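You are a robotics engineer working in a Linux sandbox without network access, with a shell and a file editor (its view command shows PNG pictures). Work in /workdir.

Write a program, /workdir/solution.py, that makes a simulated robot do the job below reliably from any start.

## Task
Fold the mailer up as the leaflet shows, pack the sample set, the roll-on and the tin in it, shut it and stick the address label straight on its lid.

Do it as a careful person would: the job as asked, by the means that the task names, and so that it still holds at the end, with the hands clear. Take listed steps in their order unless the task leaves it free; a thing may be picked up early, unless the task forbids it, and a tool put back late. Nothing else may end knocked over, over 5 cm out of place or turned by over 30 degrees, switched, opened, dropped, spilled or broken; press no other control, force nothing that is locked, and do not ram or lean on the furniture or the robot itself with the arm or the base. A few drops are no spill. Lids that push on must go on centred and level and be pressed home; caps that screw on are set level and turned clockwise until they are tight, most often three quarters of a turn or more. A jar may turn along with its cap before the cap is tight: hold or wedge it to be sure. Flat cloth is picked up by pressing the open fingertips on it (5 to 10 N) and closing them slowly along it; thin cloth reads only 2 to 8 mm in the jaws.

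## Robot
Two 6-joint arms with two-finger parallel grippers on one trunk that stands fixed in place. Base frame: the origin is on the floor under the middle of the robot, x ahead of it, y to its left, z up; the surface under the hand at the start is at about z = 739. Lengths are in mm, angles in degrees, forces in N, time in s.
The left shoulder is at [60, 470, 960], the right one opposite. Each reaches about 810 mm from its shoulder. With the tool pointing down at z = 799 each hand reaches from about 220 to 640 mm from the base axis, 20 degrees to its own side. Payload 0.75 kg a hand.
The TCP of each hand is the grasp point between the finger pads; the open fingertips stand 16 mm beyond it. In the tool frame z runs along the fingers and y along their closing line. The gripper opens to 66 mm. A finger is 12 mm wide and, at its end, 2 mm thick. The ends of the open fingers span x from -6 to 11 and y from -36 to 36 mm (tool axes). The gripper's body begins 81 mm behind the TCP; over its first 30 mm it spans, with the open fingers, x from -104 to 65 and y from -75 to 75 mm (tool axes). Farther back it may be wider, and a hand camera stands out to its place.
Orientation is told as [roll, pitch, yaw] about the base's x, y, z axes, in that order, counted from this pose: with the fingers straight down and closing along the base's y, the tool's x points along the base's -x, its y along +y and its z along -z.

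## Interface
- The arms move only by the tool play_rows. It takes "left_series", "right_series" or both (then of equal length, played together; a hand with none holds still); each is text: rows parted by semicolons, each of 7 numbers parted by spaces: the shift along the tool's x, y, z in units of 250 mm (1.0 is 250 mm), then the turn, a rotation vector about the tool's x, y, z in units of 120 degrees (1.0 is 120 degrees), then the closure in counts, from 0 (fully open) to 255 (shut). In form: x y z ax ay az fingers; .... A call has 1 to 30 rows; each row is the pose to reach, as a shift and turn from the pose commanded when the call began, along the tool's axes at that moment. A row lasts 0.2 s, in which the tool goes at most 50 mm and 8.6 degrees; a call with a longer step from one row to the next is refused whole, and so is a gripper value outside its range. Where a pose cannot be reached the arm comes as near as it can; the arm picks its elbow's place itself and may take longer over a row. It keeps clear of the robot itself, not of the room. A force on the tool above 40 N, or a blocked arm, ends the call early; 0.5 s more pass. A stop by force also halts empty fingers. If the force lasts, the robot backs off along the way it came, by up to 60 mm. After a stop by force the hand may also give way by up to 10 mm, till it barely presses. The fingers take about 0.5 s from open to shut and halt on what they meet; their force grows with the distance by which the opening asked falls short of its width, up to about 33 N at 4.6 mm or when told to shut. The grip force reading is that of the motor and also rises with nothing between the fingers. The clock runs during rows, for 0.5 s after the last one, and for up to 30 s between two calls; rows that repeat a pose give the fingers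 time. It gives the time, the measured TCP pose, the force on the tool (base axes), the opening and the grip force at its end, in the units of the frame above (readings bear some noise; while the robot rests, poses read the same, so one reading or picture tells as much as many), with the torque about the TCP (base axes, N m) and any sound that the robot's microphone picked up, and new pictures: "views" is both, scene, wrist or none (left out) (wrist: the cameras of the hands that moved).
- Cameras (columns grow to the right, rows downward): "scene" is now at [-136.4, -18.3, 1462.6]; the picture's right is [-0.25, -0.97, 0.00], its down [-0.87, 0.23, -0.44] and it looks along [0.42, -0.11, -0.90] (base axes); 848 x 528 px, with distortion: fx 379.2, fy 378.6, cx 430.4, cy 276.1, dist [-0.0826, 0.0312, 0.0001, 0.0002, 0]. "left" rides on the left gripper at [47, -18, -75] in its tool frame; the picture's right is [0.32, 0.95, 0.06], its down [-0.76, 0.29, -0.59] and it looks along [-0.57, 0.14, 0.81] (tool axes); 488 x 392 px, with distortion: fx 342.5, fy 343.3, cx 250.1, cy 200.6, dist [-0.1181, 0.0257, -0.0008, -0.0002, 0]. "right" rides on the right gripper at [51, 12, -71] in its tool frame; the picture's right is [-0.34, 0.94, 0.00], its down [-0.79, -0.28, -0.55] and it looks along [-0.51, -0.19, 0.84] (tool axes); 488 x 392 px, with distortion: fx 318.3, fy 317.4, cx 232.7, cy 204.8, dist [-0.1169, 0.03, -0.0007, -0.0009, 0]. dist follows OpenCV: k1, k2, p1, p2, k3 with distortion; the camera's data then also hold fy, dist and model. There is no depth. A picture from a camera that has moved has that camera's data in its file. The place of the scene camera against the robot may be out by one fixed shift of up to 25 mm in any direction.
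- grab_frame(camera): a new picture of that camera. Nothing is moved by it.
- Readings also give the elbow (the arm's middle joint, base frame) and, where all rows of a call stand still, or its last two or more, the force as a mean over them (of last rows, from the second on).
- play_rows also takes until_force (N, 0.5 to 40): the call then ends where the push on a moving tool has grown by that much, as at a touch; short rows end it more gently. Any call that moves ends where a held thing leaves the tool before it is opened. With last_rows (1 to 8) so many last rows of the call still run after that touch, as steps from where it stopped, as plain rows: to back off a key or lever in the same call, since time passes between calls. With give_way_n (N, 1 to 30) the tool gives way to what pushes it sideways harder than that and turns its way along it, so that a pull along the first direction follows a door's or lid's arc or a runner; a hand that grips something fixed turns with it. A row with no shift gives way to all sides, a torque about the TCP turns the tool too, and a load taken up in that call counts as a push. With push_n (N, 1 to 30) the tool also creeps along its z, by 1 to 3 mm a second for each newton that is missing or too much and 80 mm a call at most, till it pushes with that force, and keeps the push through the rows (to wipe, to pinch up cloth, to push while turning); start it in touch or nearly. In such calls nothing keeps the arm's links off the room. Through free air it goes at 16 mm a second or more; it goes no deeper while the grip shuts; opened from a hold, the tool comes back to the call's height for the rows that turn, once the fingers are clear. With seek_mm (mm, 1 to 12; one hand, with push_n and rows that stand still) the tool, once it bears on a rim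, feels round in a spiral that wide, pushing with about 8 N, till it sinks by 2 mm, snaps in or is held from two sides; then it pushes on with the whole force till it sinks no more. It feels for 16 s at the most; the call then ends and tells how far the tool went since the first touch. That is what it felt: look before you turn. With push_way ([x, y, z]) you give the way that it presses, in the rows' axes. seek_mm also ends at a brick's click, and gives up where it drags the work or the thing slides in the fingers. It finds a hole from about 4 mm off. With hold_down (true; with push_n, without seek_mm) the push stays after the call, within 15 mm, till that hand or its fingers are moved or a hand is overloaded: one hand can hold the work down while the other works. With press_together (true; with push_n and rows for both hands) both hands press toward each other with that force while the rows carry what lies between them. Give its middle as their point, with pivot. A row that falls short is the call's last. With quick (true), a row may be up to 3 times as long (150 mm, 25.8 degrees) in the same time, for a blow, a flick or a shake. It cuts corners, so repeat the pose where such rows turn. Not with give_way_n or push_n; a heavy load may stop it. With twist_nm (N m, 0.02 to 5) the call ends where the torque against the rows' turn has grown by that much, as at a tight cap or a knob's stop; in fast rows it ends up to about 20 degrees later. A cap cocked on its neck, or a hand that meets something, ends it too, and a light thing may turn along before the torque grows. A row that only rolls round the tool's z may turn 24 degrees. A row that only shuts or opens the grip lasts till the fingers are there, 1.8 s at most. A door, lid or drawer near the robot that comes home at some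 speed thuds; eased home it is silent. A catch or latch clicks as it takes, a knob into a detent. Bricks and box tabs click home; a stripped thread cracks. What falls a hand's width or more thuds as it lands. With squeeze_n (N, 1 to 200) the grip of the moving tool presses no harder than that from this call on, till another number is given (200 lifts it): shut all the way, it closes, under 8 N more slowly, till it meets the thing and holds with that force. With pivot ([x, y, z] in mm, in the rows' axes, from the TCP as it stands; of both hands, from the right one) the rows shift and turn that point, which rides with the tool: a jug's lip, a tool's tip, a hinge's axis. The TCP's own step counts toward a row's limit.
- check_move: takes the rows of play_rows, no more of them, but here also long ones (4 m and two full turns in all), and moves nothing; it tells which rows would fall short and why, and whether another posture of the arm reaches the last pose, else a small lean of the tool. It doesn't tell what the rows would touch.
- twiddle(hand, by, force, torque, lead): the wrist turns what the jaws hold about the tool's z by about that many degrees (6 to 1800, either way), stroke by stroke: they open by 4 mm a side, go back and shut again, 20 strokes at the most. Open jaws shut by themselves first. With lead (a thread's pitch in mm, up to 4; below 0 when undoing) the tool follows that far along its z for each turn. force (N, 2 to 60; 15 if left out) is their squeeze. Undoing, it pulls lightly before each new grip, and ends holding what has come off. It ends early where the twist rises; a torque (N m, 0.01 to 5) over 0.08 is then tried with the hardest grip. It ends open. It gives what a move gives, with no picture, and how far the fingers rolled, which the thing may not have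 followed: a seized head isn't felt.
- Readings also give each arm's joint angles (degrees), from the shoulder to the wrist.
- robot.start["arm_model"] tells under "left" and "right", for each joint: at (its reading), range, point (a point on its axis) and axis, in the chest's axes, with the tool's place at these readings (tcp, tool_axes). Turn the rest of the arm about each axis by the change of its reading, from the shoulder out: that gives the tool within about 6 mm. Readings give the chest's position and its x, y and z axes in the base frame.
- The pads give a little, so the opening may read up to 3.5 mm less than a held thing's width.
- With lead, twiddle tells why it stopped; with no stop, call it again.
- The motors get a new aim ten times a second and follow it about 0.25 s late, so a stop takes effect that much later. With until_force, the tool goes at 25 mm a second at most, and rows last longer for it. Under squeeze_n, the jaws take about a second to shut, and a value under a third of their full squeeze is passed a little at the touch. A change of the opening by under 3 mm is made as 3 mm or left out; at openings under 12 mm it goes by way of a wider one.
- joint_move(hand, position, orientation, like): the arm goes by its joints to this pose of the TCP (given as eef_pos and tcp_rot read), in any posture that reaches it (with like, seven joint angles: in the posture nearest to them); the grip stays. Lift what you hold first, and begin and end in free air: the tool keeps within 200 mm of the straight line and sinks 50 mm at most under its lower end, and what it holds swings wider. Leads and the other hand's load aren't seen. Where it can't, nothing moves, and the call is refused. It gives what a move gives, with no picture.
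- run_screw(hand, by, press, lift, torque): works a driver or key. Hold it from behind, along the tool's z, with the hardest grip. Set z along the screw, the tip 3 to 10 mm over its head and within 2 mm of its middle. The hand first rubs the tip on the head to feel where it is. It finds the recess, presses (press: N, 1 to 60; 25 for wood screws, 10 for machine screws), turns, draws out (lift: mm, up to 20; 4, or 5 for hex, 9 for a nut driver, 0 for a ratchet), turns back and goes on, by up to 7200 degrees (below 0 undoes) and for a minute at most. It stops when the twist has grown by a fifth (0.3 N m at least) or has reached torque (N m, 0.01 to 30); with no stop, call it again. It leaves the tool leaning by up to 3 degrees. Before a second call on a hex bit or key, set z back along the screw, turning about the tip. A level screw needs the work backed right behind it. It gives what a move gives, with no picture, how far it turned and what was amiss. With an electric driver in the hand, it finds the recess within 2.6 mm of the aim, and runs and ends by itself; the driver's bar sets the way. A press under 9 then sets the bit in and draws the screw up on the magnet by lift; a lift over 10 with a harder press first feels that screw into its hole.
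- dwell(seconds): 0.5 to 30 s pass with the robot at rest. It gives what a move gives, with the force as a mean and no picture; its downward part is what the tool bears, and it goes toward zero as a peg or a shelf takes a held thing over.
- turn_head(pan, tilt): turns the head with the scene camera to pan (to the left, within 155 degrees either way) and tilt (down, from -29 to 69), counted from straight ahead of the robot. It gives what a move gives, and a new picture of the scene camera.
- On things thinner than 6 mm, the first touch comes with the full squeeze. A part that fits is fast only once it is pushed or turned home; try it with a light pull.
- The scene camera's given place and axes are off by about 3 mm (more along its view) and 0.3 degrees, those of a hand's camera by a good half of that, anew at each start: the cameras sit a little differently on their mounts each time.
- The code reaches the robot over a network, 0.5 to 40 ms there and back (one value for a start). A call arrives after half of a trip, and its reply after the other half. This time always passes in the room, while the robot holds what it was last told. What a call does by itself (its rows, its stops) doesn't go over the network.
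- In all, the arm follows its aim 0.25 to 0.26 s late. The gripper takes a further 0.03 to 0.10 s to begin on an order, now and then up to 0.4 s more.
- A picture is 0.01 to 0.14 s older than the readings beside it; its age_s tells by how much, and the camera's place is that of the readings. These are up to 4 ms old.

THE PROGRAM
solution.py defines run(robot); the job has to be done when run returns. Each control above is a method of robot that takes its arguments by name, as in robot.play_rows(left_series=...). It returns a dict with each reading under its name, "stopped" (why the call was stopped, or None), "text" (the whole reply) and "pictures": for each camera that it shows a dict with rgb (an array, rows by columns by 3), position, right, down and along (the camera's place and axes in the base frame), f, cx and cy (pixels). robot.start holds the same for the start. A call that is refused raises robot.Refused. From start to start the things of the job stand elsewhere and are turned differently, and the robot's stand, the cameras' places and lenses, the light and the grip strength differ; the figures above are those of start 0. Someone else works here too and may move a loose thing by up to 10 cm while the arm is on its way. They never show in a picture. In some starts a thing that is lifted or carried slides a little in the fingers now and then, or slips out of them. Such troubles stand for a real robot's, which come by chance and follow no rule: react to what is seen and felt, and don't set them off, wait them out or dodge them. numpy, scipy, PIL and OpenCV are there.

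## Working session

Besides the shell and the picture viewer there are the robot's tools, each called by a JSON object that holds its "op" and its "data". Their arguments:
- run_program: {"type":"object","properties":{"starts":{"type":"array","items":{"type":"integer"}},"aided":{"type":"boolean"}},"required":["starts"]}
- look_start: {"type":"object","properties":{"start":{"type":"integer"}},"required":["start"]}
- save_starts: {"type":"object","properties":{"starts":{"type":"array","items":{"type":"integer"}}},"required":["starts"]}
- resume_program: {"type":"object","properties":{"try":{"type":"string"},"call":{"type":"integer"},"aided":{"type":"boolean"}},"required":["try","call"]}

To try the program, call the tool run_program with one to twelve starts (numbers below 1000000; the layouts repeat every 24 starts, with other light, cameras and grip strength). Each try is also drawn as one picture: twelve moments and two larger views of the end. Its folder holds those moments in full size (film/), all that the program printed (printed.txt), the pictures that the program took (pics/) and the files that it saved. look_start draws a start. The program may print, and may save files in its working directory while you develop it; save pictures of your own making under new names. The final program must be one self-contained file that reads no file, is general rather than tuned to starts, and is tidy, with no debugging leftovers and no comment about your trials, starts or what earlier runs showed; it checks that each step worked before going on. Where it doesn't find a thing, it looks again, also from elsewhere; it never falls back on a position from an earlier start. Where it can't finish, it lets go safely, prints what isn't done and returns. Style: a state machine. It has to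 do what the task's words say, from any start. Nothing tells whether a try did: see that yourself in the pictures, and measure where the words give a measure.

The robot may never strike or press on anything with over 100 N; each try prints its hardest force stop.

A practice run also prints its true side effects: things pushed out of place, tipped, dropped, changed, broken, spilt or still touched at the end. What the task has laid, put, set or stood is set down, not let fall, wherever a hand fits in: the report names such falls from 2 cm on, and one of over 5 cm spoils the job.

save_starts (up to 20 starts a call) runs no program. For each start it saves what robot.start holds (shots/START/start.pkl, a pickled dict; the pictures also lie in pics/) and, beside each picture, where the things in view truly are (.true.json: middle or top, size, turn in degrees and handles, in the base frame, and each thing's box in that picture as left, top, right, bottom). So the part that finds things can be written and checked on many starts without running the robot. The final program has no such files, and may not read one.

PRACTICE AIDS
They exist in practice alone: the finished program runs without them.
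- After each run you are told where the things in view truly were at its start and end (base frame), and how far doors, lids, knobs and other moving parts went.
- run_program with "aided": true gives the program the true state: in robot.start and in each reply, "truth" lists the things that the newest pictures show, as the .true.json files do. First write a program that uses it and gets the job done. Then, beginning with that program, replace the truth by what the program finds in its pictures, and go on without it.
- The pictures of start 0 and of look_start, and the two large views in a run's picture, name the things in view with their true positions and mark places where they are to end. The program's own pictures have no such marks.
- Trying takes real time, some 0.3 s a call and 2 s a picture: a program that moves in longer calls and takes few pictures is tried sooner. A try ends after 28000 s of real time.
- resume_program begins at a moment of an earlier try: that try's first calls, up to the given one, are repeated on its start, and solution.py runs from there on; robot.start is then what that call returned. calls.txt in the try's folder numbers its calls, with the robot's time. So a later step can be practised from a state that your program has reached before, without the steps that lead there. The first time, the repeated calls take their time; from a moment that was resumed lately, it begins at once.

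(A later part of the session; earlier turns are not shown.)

```bash
cd /workdir/dev; cat src/60_hands.py
```

```text
# ---------------------------------------------------------------- handwork on the mailer

CREASE_STIFFNESS = 0.024
SETTING_TIME = 8
FULL_SQUEEZE = 200
RIDING_LEAN = 69
HOLDING_FORCE = {Hold.BACK_WALL: 11, Hold.FRONT_WALL: 18}


def spring_force(name, fold, rest, radius):
    """About how hard a panel pushes back, at this distance from its crease."""
    return CREASE_STIFFNESS * PANELS[name].width * np.clip(fold - rest, 0, 8 + 0.4 * fold) / radius


def set_after(fold):
    """About where a crease comes to rest after it has been held at this fold."""
    return 0.68 * (fold - 19)


def on_face(mailer, name, point, axes, gap=0.0):
    """The shut fingertips against the outer face of a panel, at a point of the blank. The axes are in the mailer's frame."""
    frame, axes = mailer.frame(name), mailer.place[:3, :3] @ axes
    bulge = np.abs(frame[:3, 2] @ axes) @ (6, 2, 0)
    return fingertip_at(apply(frame, (*point, -bulge - gap)), axes)


def astride(way, frame, gap):
    """Keeps the leading fingertip of this way where it is, and opens the jaws till the other is behind a panel."""
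    axes, tip = way.pose[:3, :3], apply(way.pose, (0, 0, FINGERTIP))
    slope = axes[:, 1] @ frame[:3, 2]
    opening = np.clip((apply(inverse(frame), tip)[2] + gap) / abs(slope), 0, FULL_OPENING)
    return fingertip_at(tip, axes, opening, np.sign(slope)).pushing(way.push)


def pinching(mailer, name, point, spin, opening=0.0, skew=0.0):
    """The fingers on both faces of a panel, pointing at its crease, with their ends on a point of the blank."""
    axes = turn("z", skew) @ attitude(spin, 90, heading(PANELS[name].outward))
    return fingertip_at((*point, CARD / 2), axes, opening).carried(mailer.frame(name))


class Hands:
    """Comings, goings and holds of the hands. Ways are drawn up in the mailer's frame."""

    def __init__(self, rig, eyes):
        self.rig = rig
        self.arms = rig.arms
        self.eyes = eyes

    @property
    def mailer(self):
        return self.eyes.mailer

    def tip(self, point, axes, opening=0.0, finger=0):
        return fingertip_at(point, axes, opening, finger).carried(self.mailer.place)

    def clearance(self, way, *but):
        """How far (mm) the hand stays from the things round it."""
        gaps = []
        for name, (frame, low, high) in self.eyes.obstacles().items():
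            points = apply(inverse(frame) @ way.pose, hand_points(way.opening))
            gaps.append(99 if name in but else np.linalg.norm(points - np.clip(points, low, high), axis=1).min())
        return min(gaps)

    def reaching(self, side, point, spin):
        """Tool axes for a fingertip at this point of the table: leant toward the shoulder as far as the reach asks."""
        back = self.arms[side].shoulder - point[:2]
        return attitude(spin, np.interp(np.linalg.norm(back), (540, 690), (0, 50)), heading(back))

    def station(self, side, way):
        """The same attitude at the hand's waiting place, where it has room to turn."""
        return Way(pose((350, np.clip(self.mailer.place[1, 3], -60, 60) + SIDES[side] * 280, 230), way.pose[:3, :3]), way.opening)

    def round_lid(self, side, way):
        """Out to the side from a way, from where the station can be reached without meeting the upright lid."""
        s, (_, y, z) = SIDES[side], way.pose[:3, 3]
        return way.shifted((0, s * max(0, 270 - s * (y - np.clip(self.mailer.place[1, 3], -60, 60))), max(0, 130 - z)))

    def prepare(self, side, *ways):
        if self.arms[side].hold:
            self.release(side)
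        self.rig.swing(side, [self.station(side, ways[0]), *ways])

    def approach(self, side, plan, *loose):
        """Takes the hand to the first way of a plan (lists of ways), looks from there and draws the plan up afresh."""
        ways = sum(plan(), [])
        self.prepare(side, *ways)
        self.rig.move(side, ways[0])
        self.eyes.observe(side, *loose)
        check(gap(plan()[0][0].pose, ways[0].pose)[0] < 50, "the mailer is no longer as it was")
        return plan()

    def easiest(self, side, plan, choices):
        """The plan for the first of these choices that the arm can follow with ease, or else for the best of them."""
        return max((partial(plan, choice) for choice in choices), key=lambda chosen: self.arms[side].ease(sum(chosen(), [])))

    def leave(self, side, *ways, looking_at=None):
        """Follows these ways, looks how the folds that are named (with the angles hoped for) stand, and goes to the station."""
        arm, station = self.arms[side], self.station(side, ways[-1])
        self.rig.move(side, *ways)
        if looking_at:
            self.eyes.expect(looking_at)
            self.eyes.observe(side, *looking_at)
        if arm.room(arm.q, [arm.aim, station]) > 0:
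            self.rig.move(side, station)
        else:
            self.rig.swing(side, [station])

    def release(self, side):
        """Unloads a hand, opens it unless it only presses, and takes it away."""
        arm = self.arms[side]
        hold, arm.hold = arm.hold, None
        way = Way(arm.pose, arm.aim.opening)
        if gap(way.pose, self.station(side, way).pose)[0] < 30:
            return
        free = way if hold == Hold.PRESS else way.opened(max(way.opening, arm.opening + 16))
        self.rig.move(side, way, free, squeeze_n=FULL_SQUEEZE)
        clear = np.clip(200 - way.pose[2, 3], 0, 110)
        away = free.raised(clear) if way.pose[2, 2] < -0.85 else free.withdrawn(0.8 * clear)
        self.leave(side, away, self.round_lid(side, away))

    def hold_down(self, side, point, axes, force, opening=0.0):
        def plan():
            return [[self.tip(point, axes, opening).raised(height) for height in (110, 0)]]

        self.touch_down({side: self.approach(side, plan)[0][-1]}, force)
        self.arms[side].hold = Hold.PRESS

    def hold_wall_top(self, side):
        s = SIDES[side]
        if not self.arms[side].hold:
            self.hold_down(side, (-30, s * 89.5, 78), attitude(-s * 90, 35, s * 90), 16, 30)

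    def touch_down(self, ways, force, height=110):
        """Sets the fingertips down and presses from where they have come to rest."""
        self.rig.move_both({side: [*map(way.raised, (height, 12, 4, 1.5)), way.raised(1.5).pushing((0, 0, -5))] for side, way in ways.items()})
        self.rig.move_both({side: [Way(self.arms[side].pose, way.opening).pushing((0, 0, -force))] for side, way in ways.items()})

    def drag(self, sides, start, goal, force=6):
        """Slides what these hands press on or grip from one place on the table to another."""
        paths = {}
        for side in sides:
            ways = [self.arms[side].aim.carried(blend(start, goal, t) @ inverse(start)) for t in np.linspace(0, 1, 7)]
            paths[side] = [b.pushing((0, 0, -force) + 2.5 * unit(b.pose[:3, 3] - a.pose[:3, 3])) for a, b in zip(ways, ways[1:])]
        self.rig.move_both(paths, speed=50)


class Folding(Hands):
    """The motions that fold the mailer."""

    def slide_blank(self, goal):
        """Slides the blank over the table with a fingertip of each hand."""
        holds = {}
        for side, s in SIDES.items():
            on_wall, on_ear = apply(self.mailer.place, [(30, s * 150, CARD), (100, s * 125, CARD)])
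            point = on_wall if on_wall[0] > 290 else on_ear
            holds[side] = fingertip_at(point, self.reaching(side, point, heading(self.mailer.place[:3, 0])))
            self.prepare(side, holds[side], holds[side].carried(goal @ inverse(self.mailer.place)))
        self.touch_down(holds, 6)
        self.drag(SIDES, self.mailer.place, goal)
        self.eyes.mailer = self.mailer.moved(goal)
        self.rig.move_both({side: [arm.aim.raised(5), arm.aim.raised(100), self.station(side, arm.aim)] for side, arm in self.arms.items()})
        self.eyes.observe()

    def slide_held(self, side, goal):
        """Slides the mailer with the hand that holds it."""
        self.drag([side], self.mailer.place, goal)
        self.bear_down(side)
        self.eyes.mailer = self.mailer.moved(goal)
        self.eyes.observe()

    def flap_finger(self, name, along, spin, rake=0.0):
        """Gives the ways of the outer open finger at a flap's free edge: by fold, distance beyond the edge and lean."""
        panel = PANELS[name]
        finger = int(np.sign(attitude(spin)[:, 1] @ panel.outward))

        def way(fold, beyond, lean=12, opening=FULL_OPENING):
            point = apply(panel.swing(fold), (*panel.point(along, panel.length + beyond), 0))
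            return self.tip(point, attitude(spin, lean, heading(panel.outward)) @ turn("y", -rake), opening, finger)

        return way

    def crank_back_ear(self, far=50):
        """Lifts the flat left back ear off the table by friction on its free edge, so that it keeps a slight fold."""
        name = "left back ear"
        finger, arm = self.flap_finger(name, 76, 0), self.arms["left"]

        def inward(fold):
            return unit(finger(fold, 0).pose[:3, 3] - finger(fold, 1).pose[:3, 3])

        self.approach("left", lambda: [[finger(0, 8).raised(110), finger(0, 8)]])
        self.rig.move("left", *map(finger(0, 8).raised, (60, 10, 3)), finger(0, 8).raised(1).pushing((0, 0, -4)))
        table = 1 + arm.lag[2]
        against = finger(0, -4).raised(table)
        self.rig.move("left", finger(0, 8).raised(table), against, against, against.pushing(3 * inward(0)), speed=15)
        shift = arm.pose[:3, 3] - finger(0, 0).pose[:3, 3]
        self.rig.move("left", *(finger(fold, 0).shifted(shift).pushing(10 * inward(fold)) for fold in (0, 0, *steps(0, far, 9))), speed=100)
        self.rig.move("left", finger(far, 12), finger(25, 14), speed=100)
        self.leave("left", arm.aim.raised(80), looking_at={name: 18})

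    def lift_back_wall(self, far=80):
        """Slips a finger under the cranked left back ear, pinches the ear and lifts the back wall by it."""
        wall, ear = "back wall", "left back ear"
        finger = self.flap_finger(ear, 102, 0, 8)

        def grip(fold, bend, skew, lifting):
            mailer = self.mailer.folded({wall: fold, ear: bend})
            force = lifting * spring_force(wall, fold, 0, 90) * mailer.frame(wall)[:3, 2]
            return pinching(mailer, ear, (106, 122), 0, 0, skew).pushing(force)

        def plan(skew):
            rest = self.mailer.folds[wall] * (self.mailer.folds[wall] > 4)
            swing = self.mailer.place @ PANELS[wall].swing(rest) @ inverse(self.mailer.place)
            under = [finger(fold, beyond, 40).carried(swing) for fold, beyond in ((8, 14), (5, 6), (5, -7), (17, -14), (32, -22), (48, -28))]
            return ([under[0].raised(90), *under], [grip(fold, 51 - (fold - rest) / 3, skew, True) for fold in steps(rest, far, 6)],
                    [grip(fold, 28, skew, False) for fold in steps(far - 6, far - 38, 10)])

        under, lift, lower = self.approach("left", self.easiest("left", plan, (-22, -16, -10, -27)))
        self.rig.move("left", *under[:2])
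        self.rig.move("left", *under[1:], lift[0].opened(8), lift[0], speed=50)
        self.rig.move("left", *lift, speed=80)
        self.rig.wait(SETTING_TIME)
        self.rig.move("left", *lower, lower[-1].opened(20), speed=80)
        self.leave("left", lower[-1].opened(20).withdrawn(70), looking_at={wall: set_after(far), ear: 27})

    def lift_front_wall(self, far=58):
        """Rocks the blank by its back wall, so that a finger gets under the front wall, and bends that wall up."""
        name, axes = "front wall", attitude(90, 18, 90)
        finger = self.flap_finger(name, 25, 90, 20)

        def rocking(degrees):
            point = apply(PANELS["back wall"].swing(self.mailer.folds["back wall"] - degrees), (118, 50, CARD + 2))
            return self.tip(point, axes, FULL_OPENING, -1)

        def under(fold, force):
            return finger(fold, -11, 18).pushing(force * self.mailer.place[:3, :3] @ (cos(fold / 2), 0, sin(fold / 2)))

        self.approach("right", lambda: [[finger(19, 11, 18).raised(100), finger(19, 11, 18)]])
        self.approach("left", lambda: [[rocking(0).shifted((-40, 60, 70)), rocking(0)]], "back wall")
        self.rig.move("right", finger(19, 11, 18))
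        self.rig.move("left", rocking(-20), rocking(0), rocking(13), speed=60)
        self.rig.move("right", under(11, 0), speed=40)
        self.rig.move("left", rocking(0), rocking(-10), speed=25)
        floor = self.tip((28, 50, CARD + 2), axes)
        self.rig.move_both({"left": [floor.raised(40), floor.raised(12), floor, floor.pushing((0, 0, -10)), floor.pushing((0, 0, -20))],
                            "right": [*(under(11, force) for force in (0, 0, 1.5, 3)), *(under(fold, 3.5) for fold in steps(11, far, 6))]}, 80)
        self.arms["left"].hold = Hold.PRESS
        self.rig.wait(SETTING_TIME / 2)
        self.leave("right", under(30, 0), finger(17, 9, 18), finger(17, 9, 18).raised(90), looking_at={name: set_after(far)})

    def fold_front_wall(self, far):
        name = "front wall"
        finger = self.flap_finger(name, 25, 90, 20)

        def over(fold, rest):
            beyond, lean = (np.interp(fold, (rest - 6, rest + 25, rest + 60, 160), values) for values in ((-1, -6, -12, -12), (13, 15, 20, 35)))
            force = spring_force(name, fold, 0, 71 + beyond) * self.mailer.folded({name: max(fold, 60)}).frame(name)[:3, 2]
            return finger(fold, beyond, lean, np.interp(fold, (60, 110), (66, 30))).pushing(force)

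        def plan():
            rest = self.mailer.folds[name]
            start = finger(rest - 8, 8, 13)
            return [start.raised(110), start], [over(fold, rest) for fold in steps(rest - 8, far, 6)]

        down, ways = self.approach("right", plan)
        self.rig.move("right", *down)
        self.rig.move("right", *ways, speed=80)
        self.rig.wait(SETTING_TIME)
        back = [finger(fold, -12, 25, 30) for fold in steps(far, 75, 10)]
        self.leave("right", *back, back[-1].raised(70), looking_at={name: set_after(far - 5), "right front ear": -11, "left front ear": -11})

    def behind_back_wall(self, fold, gap=0.0):
        """The left hand's jaws round the back wall's edge, with the rear finger on the wall."""
        axes = turn("x", np.interp(fold, (28, 70), (25, 0))) @ turn("z", np.interp(fold, (28, 90), (-11, -15))) @ attitude(0, 90, 90)
        along, depth, opening = (np.interp(fold, (45, 85), values) for values in ((116, 121), (12, 25), (50, 14)))
        return fingertip_at((along, 95 - depth, -gap), axes, opening, 1).carried(self.mailer.folded({"back wall": fold}).frame("back wall"))

    def hold_back_wall(self, upright=92):
        """Raises the back wall with a finger of the left hand behind it, and shuts the jaws on it."""
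        def plan():
            rest = self.mailer.folds["back wall"]
            start, folds = self.behind_back_wall(rest, 6), steps(rest, upright, 6)
            return [start.withdrawn(90), start], [way.pushing(-spring_force("back wall", fold, rest, 57) * way.pose[:3, 1])
                                                  for fold, way in zip(folds, map(self.behind_back_wall, folds))]

        near, lift = self.approach("left", plan, "back wall")
        shut = Way(lift[-1].pose @ pose((0, (lift[-1].opening - CARD) / 2, 0)), 0, lift[-1].push)
        self.rig.move("left", *near)
        self.rig.move("left", *lift, shut, shut, speed=80)
        self.arms["left"].hold = Hold.BACK_WALL
        self.bear_down("left")
        self.eyes.expect({"back wall": 90, "left back ear": 4})

    def release(self, side):
        """A back wall that no side wall holds up yet is lowered till it rests."""
        if self.arms[side].hold != Hold.BACK_WALL or self.mailer.folds["right outer wall"] > 80:
            super().release(side)
            return
        rest = self.behind_back_wall(set_after(90), 8)
        self.arms[side].hold = None
        self.rig.move(side, *map(self.behind_back_wall, steps(90, set_after(90), 6)), rest, speed=80)
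        self.leave(side, rest.withdrawn(90), looking_at={"back wall": set_after(90)})

    def hold_front_wall(self):
        def grip(fold, opening):
            return pinching(self.mailer.folded({"front wall": fold}), "front wall", (-104, -50), -90, opening, 22)

        def plan():
            near = grip(self.mailer.folds["front wall"], 26)
            return [near.withdrawn(90), near], [grip(89, 12), grip(89, 0), grip(89, 0)]

        near, shut = self.approach("right", plan)
        self.rig.move("right", *near, *shut)
        self.arms["right"].hold = Hold.FRONT_WALL
        self.bear_down("right")

    def bear_down(self, side):
        """Presses the mailer on the table by the wall that this hand grips."""
        arm = self.arms[side]
        if arm.opening < CARD / 4:
            arm.hold = None
            raise Trouble(f"the {side} hand has no hold of the wall")
        self.rig.move(side, Way(arm.pose).pushing((0, 0, -HOLDING_FORCE[arm.hold])))

    def roll_in(self, side, name, along, far):
        """One finger folds a back ear or a wing in while the other comes to back the upright panel that it hangs on."""
        s = SIDES[side]

        def way(fold, gap=0.0, swerve=0.0):
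            mailer, radius = self.mailer.folded({name: fold}), np.interp(fold, (20, 60, 120), (44, 40, 32))
            spin, lean, toward = (np.interp(fold, (0, 90), values) for values in ((-66 - swerve, -84), (54, 63), (62 + swerve, 84)))
            force = spring_force(name, fold, self.mailer.folds[name], radius) * mailer.frame(name)[:3, 2] * (gap == 0)
            wall = mailer.frame(PANELS[name].parent)
            force -= min(0, force @ wall[:3, 2]) * wall[:3, 2]
            leading = on_face(mailer, name, PANELS[name].point(along, radius), attitude(s * spin, lean, s * toward), gap)
            return astride(leading.pushing(force), wall, np.interp(fold, (30, 80, 110, 135), (0, 9, 9, 0)) + gap)

        def plan(swerve):
            rest = self.mailer.folds[name]
            near = way(rest, 10, swerve)
            return [near.withdrawn(60), near], [way(fold, 0, swerve) for fold in steps(rest, far, 7)]

        near, over = self.approach(side, self.easiest(side, plan, (0, 5, 10)), name)
        self.rig.move(side, *near)
        self.rig.move(side, *over, speed=80)
        self.rig.wait(SETTING_TIME)
        self.leave(side, way(120, 4), way(100, 4), way(90, 10), way(90, 10).withdrawn(80), looking_at={name: set_after(far - 4)})

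    def roll_back_ear(self, side, far):
        self.roll_in(side, side + " back ear", 104, far)

    def roll_wing(self, side, far):
        self.roll_in(side, side + " lid wing", 198, far)

    def twist(self, side, name, point, spin, skew, far, lead=0.0):
        """Takes a flap by its faces, turns it well over, and lets go where it will come to rest.

        The lead (degrees) takes the front wall inward against the push of its bent ear."""
        def grip(fold, opening=0.0, lead=0.0):
            rest, wall = self.mailer.folds[name], self.mailer.folds["front wall"]
            mailer = self.mailer.folded({name: fold, "front wall": np.interp(fold, (rest, rest + 30), (wall, min(wall, 88))) + lead})
            return pinching(mailer, name, point, spin, opening, skew)

        def plan(least):
            rest = max(self.mailer.folds[name], least)
            return ([grip(rest, 32).withdrawn(75), grip(rest, 32)],
                    [grip(fold, 0, np.interp(fold, (far - 55, far), (0, lead))) for fold in steps(rest, far, 6.5)])

        near, over = self.approach(side, self.easiest(side, plan, (-20, -3)), name)
        self.rig.move(side, *near, over[0], *over)
        self.rig.wait(SETTING_TIME)
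        rest = min(far - 35, 90)
        back, free = [grip(fold, 0, lead) for fold in steps(far, rest, 6.5)], grip(rest - 6, 28, lead)
        self.leave(side, *back, free, free.withdrawn(80), looking_at={name: set_after(far - 4)})

    def twist_front_ear(self, side, far):
        wall_is_free = self.arms["right"].hold != Hold.FRONT_WALL
        self.twist(side, side + " front ear", (-107, SIDES[side] * 133), 0, SIDES[side] * 104, far, 10 * wall_is_free)

    def twist_wing(self, side, far):
        self.twist(side, side + " lid wing", (203, SIDES[side] * 131), 0, SIDES[side] * -60, far)

    def twist_tuck(self, far):
        self.twist("right", "tuck flap", (284, -66), 90, -70, far)

    def side_finger(self, side, finger, v, z, lean, opening):
        """A fingertip (the inner one +1, the outer one -1) at a side wall, the jaws closing across the wall.

        The tool is never quite upright, which would take the forearm's roll to its limit."""
        s, short = SIDES[side], max(0, self.arms[side].offsets[3] + 0.5)
        rake = np.interp(v, (100, 200), (0, 6)) + np.interp(lean, (0, 25), (-11 - 0.8 * short, 0))
        return self.tip((-35, s * v, z), attitude(180, max(lean, short / 2), s * 90) @ turn("y", rake), opening, s * finger)

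    def raise_side(self, side, tilt):
        """The other hand tilts the mailer, so that a finger gets under this side wall and bends it up and over."""
        holder, outer, top = self.arms[OTHER[side]], side + " outer wall", side + " wall top"

        def finger(v, z, lean=35):
            return self.side_finger(side, -1, v, z, lean, FULL_OPENING)

        def under(fold, gap=0.0):
            """From 90 degrees on, the outer wall stands and the rest bends over its top."""
            v, z = 71 * vec(cos(min(fold, 90)), sin(min(fold, 90))) + 58 * vec(cos(fold), sin(fold)) + (98.3, 1.5)
            return finger(v + (1.5 + gap) * sin(fold), z - (1.5 + gap) * cos(fold))

        self.approach(side, lambda: [[finger(260, 120, 25), finger(260, 8, 25), under(90), under(185), self.riding(side, RIDING_LEAN)]])
        level, edge = holder.aim, self.mailer.place @ spot(0, -SIDES[side] * 99)
        self.rig.move(side, finger(260, 8, 25))
        self.rig.move(holder.side, level.carried(edge @ pose(axes=turn("x", SIDES[side] * tilt)) @ inverse(edge)).pushing((0, 0, -2)), speed=10)
        self.rig.move(side, finger(241, 5, 27), finger(234, 12, 28), finger(228, 28, 30), speed=50)
        self.rig.move(holder.side, level, speed=10)
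        self.rig.move(side, *map(under, steps(22, 185, 12)), speed=90)
        self.rig.wait(SETTING_TIME)
        self.rig.move(side, *map(under, steps(175, 130, 15)), finger(125, 122), finger(170, 105), finger(215, 125))
        self.eyes.expect({outer: set_after(90), top: 35, side + " inner wall": 15})
        self.eyes.observe(side, outer, top, outer)

    def riding(self, side, lean, share=1.0):
        """The inner finger's pad on the inner edge of a side wall's top, with a share of the force that creases it."""
        depth, slack, inward = (np.interp(lean, (0, RIDING_LEAN), values) for values in ((20, 7), (0, 3.5), (0, 9)))
        way = self.side_finger(side, 1, 90.5 - depth * sin(lean), 74 - depth * cos(lean), lean, (9.3 + slack + depth * sin(lean)) / cos(lean))
        return way.pushing(share * self.mailer.place[:3, :3] @ (0, -SIDES[side] * inward, -np.interp(lean, (0, 50), (8, 21))))

    def roll_side(self, side, goal):
        """Rolls a raised side wall up over the ears, creases its top and rolls on; half way, the mailer is slid to the goal."""
        arm, riding = self.arms[side], partial(self.riding, side)
        up = [self.side_finger(side, 1, *key) for key in ((225, 140, 42, 0), (225, 36, 42, 0), (180, 40, 42, 0), (163, 62, 50, 15),
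                                                          (135, 83, 60, 35), (100, 92, 68, 55), (86, 86, RIDING_LEAN, 58))]
        onward = [riding(35), *(riding(lean).carried(goal @ inverse(self.mailer.place)) for lean in (35, 0))]
        if arm.room(arm.q, [arm.aim, *up, *onward]) < 1:
            self.prepare(side, *up, *onward)
        self.rig.move(side, *up[:2])
        self.rig.move(side, *up[1:], *(riding(RIDING_LEAN, share) for share in steps(0, 1, 0.125)), speed=70)
        self.rig.wait(SETTING_TIME)
        self.rig.move(side, *map(riding, steps(RIDING_LEAN, 35, 9)), riding(35, 0.4), speed=70)
        if gap(self.mailer.place, goal)[0] > 20:
            self.drag(SIDES, self.mailer.place, goal)
            self.bear_down(OTHER[side])
            self.eyes.mailer = self.mailer.moved(goal)
        self.rig.move(side, *map(riding, steps(35, 0, 9)), speed=70)
        self.eyes.expect({f"{side} {name}": 90 for name in ("outer wall", "wall top", "front ear", "back ear")} | {side + " inner wall": 65})
        self.eyes.observe()

    def latch_side(self, side):
        """Squeezes the inner wall's foot out to its slots and works the wall down till the tabs click in."""
        arm, clicks = self.arms[side], self.rig.clicks

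        def clamp(z, opening):
            return self.side_finger(side, -1, 99.8, z, 0, opening)

        self.rig.move(side, clamp(60, 22), clamp(40, 30), clamp(12, 38), speed=50)
        self.rig.move(side, clamp(13, 20), clamp(15, 9), clamp(16, 9).opened(0), speed=15)
        self.rig.wait(SETTING_TIME / 2)
        self.rig.move(side, clamp(15, 11).opened(16), clamp(35, 11).opened(16), speed=40)
        for squeeze in (15, 10, 7):
            if self.rig.clicks == clicks:
                self.rig.move(side, clamp(35, 11).opened(16), clamp(35, 9).opened(0), squeeze_n=squeeze)
                for force in (20, 28):
                    self.rig.move(side, Way(arm.pose).pushing((0, 0, -force)), speed=40)
                self.rig.move(side, Way(arm.pose), Way(arm.pose, 16), squeeze_n=FULL_SQUEEZE)

    def seat_side(self, side):
        """Presses a side wall's top down till the tabs are fully home, and lets go of the wall."""
        lift = [self.side_finger(side, 1, *key) for key in ((86, 80, 0, 20), (86, 84, 35, 35), (86, 82, RIDING_LEAN, 58))]
        self.rig.move(side, *lift, *(self.riding(side, RIDING_LEAN, share) for share in steps(0, 1, 0.125)), speed=70)
        self.rig.wait(SETTING_TIME / 2)
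        self.eyes.expect({side + " wall top": 86, side + " inner wall": 94})
        away = [self.side_finger(side, 1, *key) for key in ((95, 105, 50, 58), (110, 140, 25, 58))]
        self.leave(side, lift[-1], *away, looking_at={side + " outer wall": 90})

    def lid_axes(self, fold):
        return turn("y", np.interp(fold, (0, 55), (0, -20))) @ attitude(90, 40, -90)

    def on_lid(self, fold):
        way = on_face(self.mailer.folded({"lid": fold}), "lid", (208, -35), self.lid_axes(fold))
        return Way(way.pose @ pose((0, FULL_OPENING / 2, 0)), FULL_OPENING)

    def tuck_in(self):
        """With one finger on the tuck flap and one behind the lid, leads the flap in behind the front wall."""
        def fork(lid, tuck, gap=0.0):
            mailer = self.mailer.folded({"lid": lid, "tuck flap": tuck})
            leading = on_face(mailer, "tuck flap", (284, -35), self.lid_axes(lid), gap)
            return astride(leading, mailer.frame("lid"), np.interp(tuck, (70, 100), (8, 1)) + gap)

        def plan():
            lid, tuck = self.mailer.folds["lid"], self.mailer.folds["tuck flap"]
            keys = np.array([(lid, tuck), (np.clip(lid, 25, 46), max(tuck, 80)), (45, 104), (51, 121), (61, 121), (67, 108)])
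            above = fork(lid, tuck, 10)
            return ([above.withdrawn(60).shifted((0, -80, 0)), above.withdrawn(50), above],
                    [fork(*(a + (b - a) * t)) for a, b in zip(keys, keys[1:]) for t in (1 / 3, 2 / 3, 1)], [self.on_lid(92)])

        near, lead, _ = self.approach("right", plan, "tuck flap")
        self.rig.move("right", *near)
        self.rig.move("right", *lead, self.on_lid(69), self.on_lid(72), speed=60)

    def press_lid(self):
        if gap(self.arms["right"].pose, self.on_lid(72).pose)[0] > 30:
            self.approach("right", lambda: [[self.on_lid(72).raised(60), self.on_lid(92)]])
        level = 181 - self.mailer.folds["back wall"]
        self.rig.move("right", *map(self.on_lid, steps(72, level, 5)), self.on_lid(level).pushing((0, 0, -6)), speed=60)
        self.rig.wait(SETTING_TIME)
        self.eyes.expect({"left lid wing": 90, "right lid wing": 90})
        self.leave("right", self.on_lid(level).raised(80), looking_at={"lid": 91, "tuck flap": 89})
```

```bash
cd /workdir/dev; cat src/30_motion.py src/50_eyes.py
```

```text
# ---------------------------------------------------------------- moving the arms

class Trouble(Exception):
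    """A step did not work."""


class Refusal(Trouble):
    """The robot would not take a call."""


def check(condition, complaint):
    if not condition:
        raise Trouble(complaint)


Hold = Enum("Hold", "PRESS FRONT_WALL BACK_WALL GOODS LABEL")
NO_CORRECTION = np.zeros(18)
# Low and high corners of the gripper's rail, motor, two cameras and wrist, in the tool's axes.
HAND_BOXES = (((-22, -75, -97), (17, 75, -73)), ((-36, -50, -97), (0, 50, -85)), ((-117, -23, -135), (10, 23, -95)),
              ((38, -28, -95), (68, 28, -70)), ((-30, -30, -220), (30, 30, -135)))
HAND_BODY = np.concatenate([list(itertools.product(*map(steps, low, high, [14] * 3))) for low, high in HAND_BOXES])


def hand_points(opening):
    """Points all over the hand, in the tool's axes."""
    return np.concatenate([HAND_BODY, [(x * (6 + 0.35 * back), y * (opening / 2 + 2 + 0.35 * back), FINGERTIP - back)
                                       for x in (-1, 0, 1) for y in (-1, 1) for back in range(0, 70, 11)]])


@dataclass
class Way:
    """A pose of the TCP, with the opening of the jaws and the force that the tool is to exert there."""

    pose: np.ndarray
    opening: float = 0.0
    push: np.ndarray = field(default_factory=lambda: np.zeros(3))

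    def carried(self, T):
        return Way(T @ self.pose, self.opening, T[:3, :3] @ self.push)

    def shifted(self, shift):
        return Way(pose(shift) @ self.pose, self.opening)

    def raised(self, height):
        return self.shifted((0, 0, height))

    def withdrawn(self, distance):
        return self.shifted(-distance * self.pose[:3, 2])

    def opened(self, opening):
        return replace(self, opening=opening)

    def pushing(self, force):
        return replace(self, push=np.array(force, float))

    def toward(self, other, t):
        return Way(blend(self.pose, other.pose, t), self.opening + (other.opening - self.opening) * t,
                   self.push + (other.push - self.push) * t)


def attitude(spin=0.0, lean=0.0, toward=0.0):
    """Tool axes: pointing down, spun about the upright, the wrist then leant toward a compass heading."""
    return turn((-sin(toward), cos(toward), 0), lean) @ turn("z", spin) @ TOOL_DOWN


def fingertip_at(point, axes, opening=0.0, finger=0):
    """The way that puts the end of one finger's pad (-1, +1), or the middle between them (0), on a point."""
    return Way(pose(point, axes) @ pose((0, -finger * opening / 2, -FINGERTIP)), opening)


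class Arm:
    """One arm. Aims are true poses over the table; commands lead them by the sag and friction of the joints."""

    SAG = vec(0, 0.28, 0.1, 0, 0, 0)
    SAG_PER_LEVER = vec(0, 3.15, 2.45, 3.0, 1.6, 0)
    FRICTION = vec(0.32, 0.02, 0.36, 0.3, 0.2, 0.35)
    FRICTION_PER_LEVER = vec(0, 1.8, 0.75, 0, 0, 0)
    GIVE = vec(0.8, 0.2, 0.28, 0.7, 1.0, 5.0)

    def __init__(self, start, side):
        self.side = side
        self.joints = Kinematics(start, side)
        self.shoulder = self.joints.points[0, :2]
        self.hold = None
        self.read(start)
        self.mount = inverse(self.reading) @ Picture(start["pictures"][side]).T
        self.correct(NO_CORRECTION)
        self.command = self.reading
        self.aim = Way(self.pose, self.opening)

    def read(self, reply):
        self.reading = read_pose(reply, self.side)
        self.q = self.joints.solve(self.reading, np.array(reply[self.side + "_joint angles"])[self.joints.used])[0]
        self.force = np.array(reply[self.side + "_force"])
        self.opening = reply[self.side + "_opening"]

    def correct(self, correction):
        """Sets by how much the joints, the arm's footing and its camera's mount differ from the robot's own model."""
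        middle = spot(350, 0)
        self.offsets = correction[:6]
        self.footing = nudged(middle, correction[6:]) @ inverse(middle) @ pose((0, 0, -ROUGH_TABLE_HEIGHT))
        self.camera = nudged(self.mount, correction[12:])

    def pose_at(self, q):
        return self.footing @ self.joints.forward(q + self.offsets)[0]

    @property
    def pose(self):
        return self.pose_at(self.q)

    @property
    def holding(self):
        """The command that keeps the arm where it is, as after a stop."""
        return self.joints.forward(self.q + self.lead(self.q, np.zeros(3))[0])[0]

    @property
    def lag(self):
        return self.pose[:3, 3] - self.aim.pose[:3, 3]

    def angles_for(self, T, near):
        q, miss = self.joints.solve(inverse(self.footing) @ T, near + self.offsets)
        return q - self.offsets, miss

    def lead(self, q, push):
        """How far the command has to lead each joint to stand at q, and how much more to move it."""
        tool, points, axes = self.joints.forward(q)
        speeds = np.cross(axes, tool[:3, 3] - points) / 1000
        wrist = np.cross(axes, points[4] - points)[:, 2] / 1000 * (np.arange(6) < 3)
        lever = (wrist + speeds[:, 2]) / 2
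        return (self.SAG + self.SAG_PER_LEVER * lever + self.GIVE * (speeds @ push),
                self.FRICTION + self.FRICTION_PER_LEVER * np.abs(lever))

    def commands(self, ways):
        q = self.q
        lead, friction = self.lead(q, self.aim.push)
        sense = np.clip((self.joints.solve(self.command, q)[0] - lead - q) / friction, -1, 1)
        before = self.angles_for(self.aim.pose, q)[0] + lead
        commands = []
        for way in ways:
            q, miss = self.angles_for(way.pose, q)
            if miss > 2:
                raise Trouble(f"the {self.side} arm does not reach {way.pose[:3, 3].round()}")
            lead, friction = self.lead(q, way.push)
            sense = np.clip(sense + (q + lead - before) / 0.12, -1, 1)
            before = q + lead
            low, high = self.joints.range.T
            commands.append(self.joints.forward(np.clip(before + friction * sense, low + 1, high - 1))[0])
        return commands

    def room(self, q, ways):
        """How far (degrees, up to 20) the joints stay from their limits when they follow these ways from q."""
        room, (low, high) = 20.0, self.joints.range.T
        for way in in_rows({self.side: ways}, {self.side: ways[0]}, 400, 20)[self.side]:
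            previous, (q, miss) = q, self.angles_for(way.pose, q)
            room = min(room, (q - low).min() - miss, (high - q).min() - miss, 80 - np.abs(q - previous).max(), 20 - 20 * miss)
            if room < 0:
                break
        return room

    def postures(self, ways):
        """Joint angles at the first of these ways from which all of them can be followed, each with its room."""
        for wrist in ((0, 50, 0), (0, 50, 120), (0, 50, -120), (0, -40, 0), (0, -40, 120), (0, -40, -120)):
            q = self.angles_for(ways[0].pose, vec(45, 35, 85, *wrist))[0]
            room = self.room(q, ways)
            if room > 1:
                yield q, room

    def can_follow(self, ways):
        return any(room > 2.5 for _, room in self.postures(ways))

    def ease(self, ways):
        """The room that the best posture leaves the joints along these ways, as far as it matters."""
        return min(6, max((room for _, room in self.postures(ways)), default=0))

    def posture_for(self, ways):
        postures = list(self.postures(ways))
        check(postures, f"the {self.side} arm has no posture for {ways[-1].pose[:3, 3].round()}")
        return max(postures, key=lambda posture: posture[1] - np.abs(posture[0] - self.q).max() / 40)[0]

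    def keeps_wrist_bent(self, ways):
        """Whether the wrist stays well off straight along these ways; there it would have to whirl round."""
        q = self.posture_for(ways)
        for way in in_rows({self.side: ways}, {self.side: ways[0]}, 50)[self.side]:
            q = self.angles_for(way.pose, q)[0]
            if abs(q[4] + self.offsets[4]) < 10:
                return False
        return True


def in_rows(paths, starts, speed, swing=6.5):
    """Cuts the paths of one or both hands, way by way in step, into rows of 0.2 s."""
    rows = {side: [] for side in paths}
    last = dict(starts)
    for i in range(max(map(len, paths.values()))):
        goal = {side: path[min(i, len(path) - 1)] for side, path in paths.items()}
        count = 1
        for side in paths:
            distance, angle = gap(last[side].pose, goal[side].pose)
            count = max(count, math.ceil(distance / (0.2 * speed) - 0.01), math.ceil(angle / swing - 0.01))
        for side in paths:
            rows[side] += [last[side].toward(goal[side], (k + 1) / count) for k in range(count)]
        last = goal
    return rows


def shortfall(reply):
    """What a reply tells of rows that were out of reach by more than a little."""
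    text = " ".join(f"{key}: {value}" for key, value in reply.items() if "out of reach" in key)
    misses = np.array(re.findall(r"short by ([\d.]+) mm and ([\d.]+) degrees", text), float)
    return "" if misses.size and np.all(misses < (6, 3)) else text


class Rig:
    """Both arms, and the calls that move them."""

    def __init__(self, robot):
        self.robot = robot
        self.arms = {side: Arm(robot.start, side) for side in SIDES}
        self.reply = robot.start
        self.clicks = 0

    def call(self, control, **arguments):
        try:
            self.reply = getattr(self.robot, control)(**arguments)
        except self.robot.Refused as refusal:
            raise Refusal(f"{control} was refused: {refusal}") from None
        self.clicks += str(self.reply.get("heard")).count("click")
        for side, arm in self.arms.items():
            if side + "_eef_pos" in self.reply:
                arm.read(self.reply)
        return self.reply

    def wait(self, seconds):
        self.call("dwell", seconds=seconds)

    def move(self, side, *ways, speed=160, **options):
        self.move_both({side: ways}, speed, **options)

    def move_both(self, paths, speed=160, **options):
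        aims = in_rows(paths, {side: self.arms[side].aim for side in paths}, speed)
        rows = {side: [Way(T, way.opening) for T, way in zip(self.arms[side].commands(ways), ways)] for side, ways in aims.items()}
        while all(rows.values()):
            rows = in_rows(rows, {side: Way(self.arms[side].command, self.arms[side].aim.opening) for side in paths}, 240, 8.4)
            done = self.play({side: ways[:30] for side, ways in rows.items()}, options)
            rows = {side: ways[done:] for side, ways in rows.items()}
        for side, ways in aims.items():
            self.arms[side].aim = ways[-1]

    def play(self, rows, options):
        """Plays rows of commands and tells how many were played; card sliding out of the jaws only interrupts them."""
        series = {}
        for side, ways in rows.items():
            lines = []
            for way in ways:
                step = inverse(self.arms[side].command) @ way.pose
                numbers = np.r_[step[:3, 3] / 250, rotvec(step[:3, :3]) / 120]
                closure = round(255 * (1 - np.clip(way.opening / FULL_OPENING, 0, 1)))
                lines.append(" ".join(f"{number:.6f}" for number in numbers) + f" {closure}")
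            series[side + "_series"] = ";".join(lines)
        reply = self.call("play_rows", **series, **options)
        stopped = reply["stopped"] or shortfall(reply)
        row = re.search(r"stopped in row (\d+)", stopped)
        done = min(int(row[1]), len(lines)) if row else len(lines)
        for side, ways in rows.items():
            arm = self.arms[side]
            arm.command = arm.holding if stopped else ways[-1].pose
            arm.aim = Way(arm.pose, ways[done - 1].opening)
        if reply["stopped"]:
            self.press_again(SIDES.keys() - rows.keys())
        if stopped and ("left the tool" not in stopped or any(self.arms[side].hold == Hold.GOODS for side in rows)):
            raise Trouble(f"the move was stopped: {stopped}")
        return done

    def press_again(self, sides):
        """A stop also slackens an arm that was at rest, which then has to take up its push anew."""
        for side in sides:
            arm = self.arms[side]
            arm.command = arm.holding
            if arm.aim.push.any():
                self.move(side, arm.aim)

    def swing(self, side, ways):
        """Goes through free air to the first of these ways, in a posture that suits all of them."""
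        arm = self.arms[side]
        start, goal = arm.q, arm.posture_for(ways)
        try:
            self.move_joints(side, goal)
        except Refusal:
            for share in (0.2, 0.4, 0.6, 0.8):
                with suppress(Refusal):
                    self.move_joints(side, start + share * (goal - start))
            self.move_joints(side, goal)
        arm.aim = Way(ways[0].pose, arm.aim.opening)

    def move_joints(self, side, q):
        arm = self.arms[side]
        q = np.clip(q + arm.lead(q, np.zeros(3))[0], *(arm.joints.range + (1, -1)).T)
        command = arm.joints.forward(q)[0]
        like = np.zeros(7)
        like[arm.joints.used] = q
        orientation = Rotation.from_matrix(command[:3, :3] @ TOOL_DOWN).as_euler("xyz", degrees=True)
        reply = self.call("joint_move", hand=side, position=command[:3, 3].tolist(), orientation=orientation.tolist(),
                          like=like.tolist())
        arm.command = arm.holding if reply["stopped"] else command
        arm.aim = Way(arm.pose, arm.aim.opening)
        if reply["stopped"]:
            self.press_again([OTHER[side]])
            raise Trouble(f"the move was stopped: {reply['stopped']}")
# ---------------------------------------------------------------- keeping track of things

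GOODS_AREA = Grid((160, -200), (700, 440), 2.5)
LABEL_AREA = Grid((270, -620), (670, -170), 2.5)
FAIR_SUPPORT, GOOD_SUPPORT = 0.52, 0.62
HEAD_POSES = ((0, 55), (-12, 60), (12, 50))
# The left hand's spin, lean, heading of lean and place, from where it looks over the table.
LOOKOUTS = ((0, 0, 0, 330, 440), (0, 30, 45, 300, 240), (150, 30, 135, 480, 300), (180, 30, 135, 480, 240),
            (-150, 15, 180, 480, 300), (-120, 15, 180, 300, 240))
# The left hand's spin, lean and heading of lean, the point of the blank that its camera looks at, and the distance.
CALIBRATION_VIEWS = (
    (0, 28, 90, 60, 130, 300), (0, 0, 0, 120, 110, 230), (0, 52, 90, 90, 90, 270), (-45, 45, 70, 150, 100, 240),
    (-90, 50, 90, 60, 110, 240), (-90, 20, 60, 120, 110, 200), (-90, 0, 0, 60, 150, 200), (90, 25, 90, 60, 60, 260),
    (180, 25, 90, 20, 160, 220), (180, 50, 90, 40, 100, 260), (180, 25, 180, 120, 110, 240))


def aloft(side, axes, x=340, y=300):
    return Way(pose((x, SIDES[side] * y, 240), axes), FULL_OPENING)


class Eyes:
    """What the cameras have shown of the mailer, the goods, the label and the table."""

    def __init__(self, rig):
        self.rig = rig
        self.scene = pose((0, 0, -ROUGH_TABLE_HEIGHT))
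        self.mailer = Mailer(spot(320, 0))
        self.goods, self.packed = {}, {}
        self.label = self.table_edge = self.leaflet = None

    def picture(self, camera):
        arm = self.rig.arms.get(camera)
        if arm:
            self.rig.wait(0.5)
        picture = Picture(self.rig.call("grab_frame", camera=camera)["pictures"][camera])
        picture.T = arm.pose @ arm.camera if arm else self.scene @ picture.T
        return picture

    def clear_view(self, side):
        self.rig.swing(side, [aloft(side, attitude(), 330, 440)])

    def find_blank(self):
        """Finds the flat mailer, and by it where the scene camera is over the table."""
        for pan, tilt in HEAD_POSES:
            self.rig.call("turn_head", pan=pan, tilt=tilt)
            picture = self.picture("scene")
            given = picture.T
            blank = match_outline(Mailer(spot(320, 0)), picture, range(-60, 61, 4), 320)
            fit = fit_camera(picture, blank, [20, 20, 20, 0.25, 0.25, 0.25, 4], (8, 6, 4, 3, 2, 2))
            if fit.support > 0.42:
                self.scene = picture.T @ inverse(given) @ self.scene
                self.mailer = blank.moved(blank.place @ spot(0, 0, fit.values[6]))
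                return
        raise Trouble("the flat mailer is not seen")

    def sight_blank(self, side):
        """Looks at the blank from many postures of an arm. Gives the joint angles and camera poses."""
        arm, s, sights = self.rig.arms[side], SIDES[side], []
        for spin, lean, toward, u, v, distance in CALIBRATION_VIEWS:
            axes = attitude(s * spin, lean, s * toward)
            position = apply(self.mailer.place, (u, s * v, 0)) - axes @ (distance * vec(-sin(21), 0, cos(21)) + arm.camera[:3, 3])
            least, nearer = (290, -999, LABEL.height + 45 - (hand_points(FULL_OPENING) @ axes[2]).min()), unit((*arm.shoulder - position[:2], 0))
            ways = [Way(pose(np.maximum(position + shift * nearer, least), axes), FULL_OPENING) for shift in range(0, 121, 30)]
            way = next((way for way in ways if arm.can_follow([way])), ways[-1])
            try:
                if arm.room(arm.q, [arm.aim, way]) < 5:
                    self.rig.move(side, aloft(side, arm.aim.pose[:3, :3]))
                    self.rig.swing(side, [aloft(side, axes), way])
                self.rig.move(side, way)
            except Trouble:
                continue
            seen, fit = locate_camera(self.picture(side), self.mailer)
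            if fit.support > 0.33:
                sights.append((arm.q, seen, fit.information))
        self.rig.move(side, aloft(side, arm.aim.pose[:3, :3]))
        self.clear_view(side)
        return sights

    def calibrate_arms(self):
        """Measures both arms against the blank, then lays the table's frame as near to the base frame as they allow."""
        arms, measured = self.rig.arms.values(), self.mailer.place
        for arm in arms:
            arm.correct(NO_CORRECTION)
            arm.aim = Way(arm.pose, arm.aim.opening)
            calibrate(arm, self.sight_blank(arm.side))
        check(gap(self.observe().place, measured)[0] < 3, "the blank has moved while the arms were measured against it")
        shift = spot(*-np.mean([apply(arm.footing, (350, 0, ROUGH_TABLE_HEIGHT))[:2] - (350, 0) for arm in arms], 0))
        self.scene, self.mailer = shift @ self.scene, self.mailer.moved(shift @ self.mailer.place)
        for arm in arms:
            arm.footing, arm.aim = shift @ arm.footing, arm.aim.carried(shift)

    def search_near(self, solid, picture, reach):
        """Finds a solid near where it is thought to be, and keeps it the same way round."""
        middle, yaw = solid.place[:2, 3], heading(solid.place[:3, 0])
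        fit = best_fit([fit_solid(solid, picture), find_solid(solid, picture, Grid(middle - reach, middle + reach + 1, 2))])
        if fit.support < FAIR_SUPPORT:
            return None
        place = fit.shape.place
        return fit.shape.moved(spot(*place[:2, 3], yaw + (not solid.round) * wrap(heading(place[:3, 0]) - yaw, 180)))

    def seek(self, name, solid, grid, side, *taken):
        """Finds a solid in the pictures taken or with the scene camera. Till it is plain to see, a free hand goes round and looks."""
        def pictures():
            yield from taken
            yield self.picture("scene")
            for spin, lean, toward, x, y in LOOKOUTS:
                self.rig.swing(side, [aloft(side, attitude(SIDES[side] * spin, lean, SIDES[side] * toward), x, y)])
                yield from map(self.picture, ("scene", side))

        fits = []
        for picture in pictures():
            fits.append(find_solid(solid, picture, grid))
            if fits[-1].support > GOOD_SUPPORT:
                break
        best = best_fit(fits)
        check(best.support > (FAIR_SUPPORT + GOOD_SUPPORT) / 2, f"the {name} is not seen")
        return best.shape

    def find_label(self):
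        self.clear_view("right")
        self.label = self.seek("label", LABEL, LABEL_AREA, "right")

    def survey_table(self):
        self.goods = {name: self.seek(name, solid, GOODS_AREA, "left") for name, solid in GOODS.items()}
        self.find_label()
        picture = self.picture("scene")
        x, y, _ = np.concatenate([*self.mailer.corners(), *(solid.corners() for solid in self.goods.values())]).max(0)
        edge, clarity = find_line(picture, (450, 0), 0, 400, (y - 20, 500))
        self.table_edge = edge if clarity > 0.19 else spot(450, y + 10)
        foot, clarity = find_line(picture, (0, -40), -90, 300, (x - 20, 740))
        self.leaflet = foot if clarity > 0.19 else spot(x + 15, 0, -90)

    def review_goods(self):
        """Looks whether any of the goods on the table lies elsewhere by now."""
        picture = self.picture("scene")
        for name, solid in self.goods.items():
            if not self.search_near(solid, picture, 12):
                fit = find_solid(solid, picture, GOODS_AREA)
                self.goods[name] = fit.shape if fit.support > GOOD_SUPPORT else solid

    def note_packed(self):
        """What has slipped from the fingers into the mailer counts as packed."""
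        for name, solid in list(self.goods.items()):
            place = inverse(self.mailer.place) @ solid.place
            if np.all(np.abs(place[:2, 3]) < (56, 86)):
                self.packed[name] = self.goods.pop(name).moved(place)

    def look_inside(self):
        """Measures with the left hand's camera where the packed goods lie on the mailer's floor."""
        place = self.observe("left").place
        picture = self.picture("left")
        picture.T = pose((0, 0, -CARD)) @ picture.T
        for name, solid in self.packed.items():
            found = self.search_near(solid.moved(place @ solid.place), picture, 22)
            self.packed[name] = found.moved(inverse(place) @ found.place) if found else solid

    def expect(self, folds):
        self.mailer = self.mailer.folded(folds)

    def observe(self, side=None, *loose):
        """Looks at the mailer with the scene camera and one hand's. The loose folds may be at any angle."""
        pictures = [self.picture(camera) for camera in (side, "scene") if camera]
        fit = track_mailer(self.mailer, pictures, loose)
        check(fit.support > 0.25, "the mailer is not recognised")
        self.mailer = fit.shape
        return self.mailer

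    def obstacles(self):
        """Boxes (frame, low and high corner) round the robot's deck, the leaflet, the mailer's panels and the goods."""
        boxes = {"deck": (self.rig.arms["left"].footing, (0, -600, 0), DECK_CORNER),
                 "leaflet": (self.leaflet @ pose(axes=turn("x", -20)), (-600, 0, -50), (600, 200, 400))}
        for frame, (name, panel) in zip(self.mailer.frames, PANELS.items()):
            boxes[name] = (frame, (*panel.outline.min(0), 0), (*panel.outline.max(0), CARD))
        for name, solid in self.goods.items():
            boxes[name] = (solid.place, (*5 - solid.size / 2, 0), (*solid.size / 2 - 5, solid.height))
        return boxes
```

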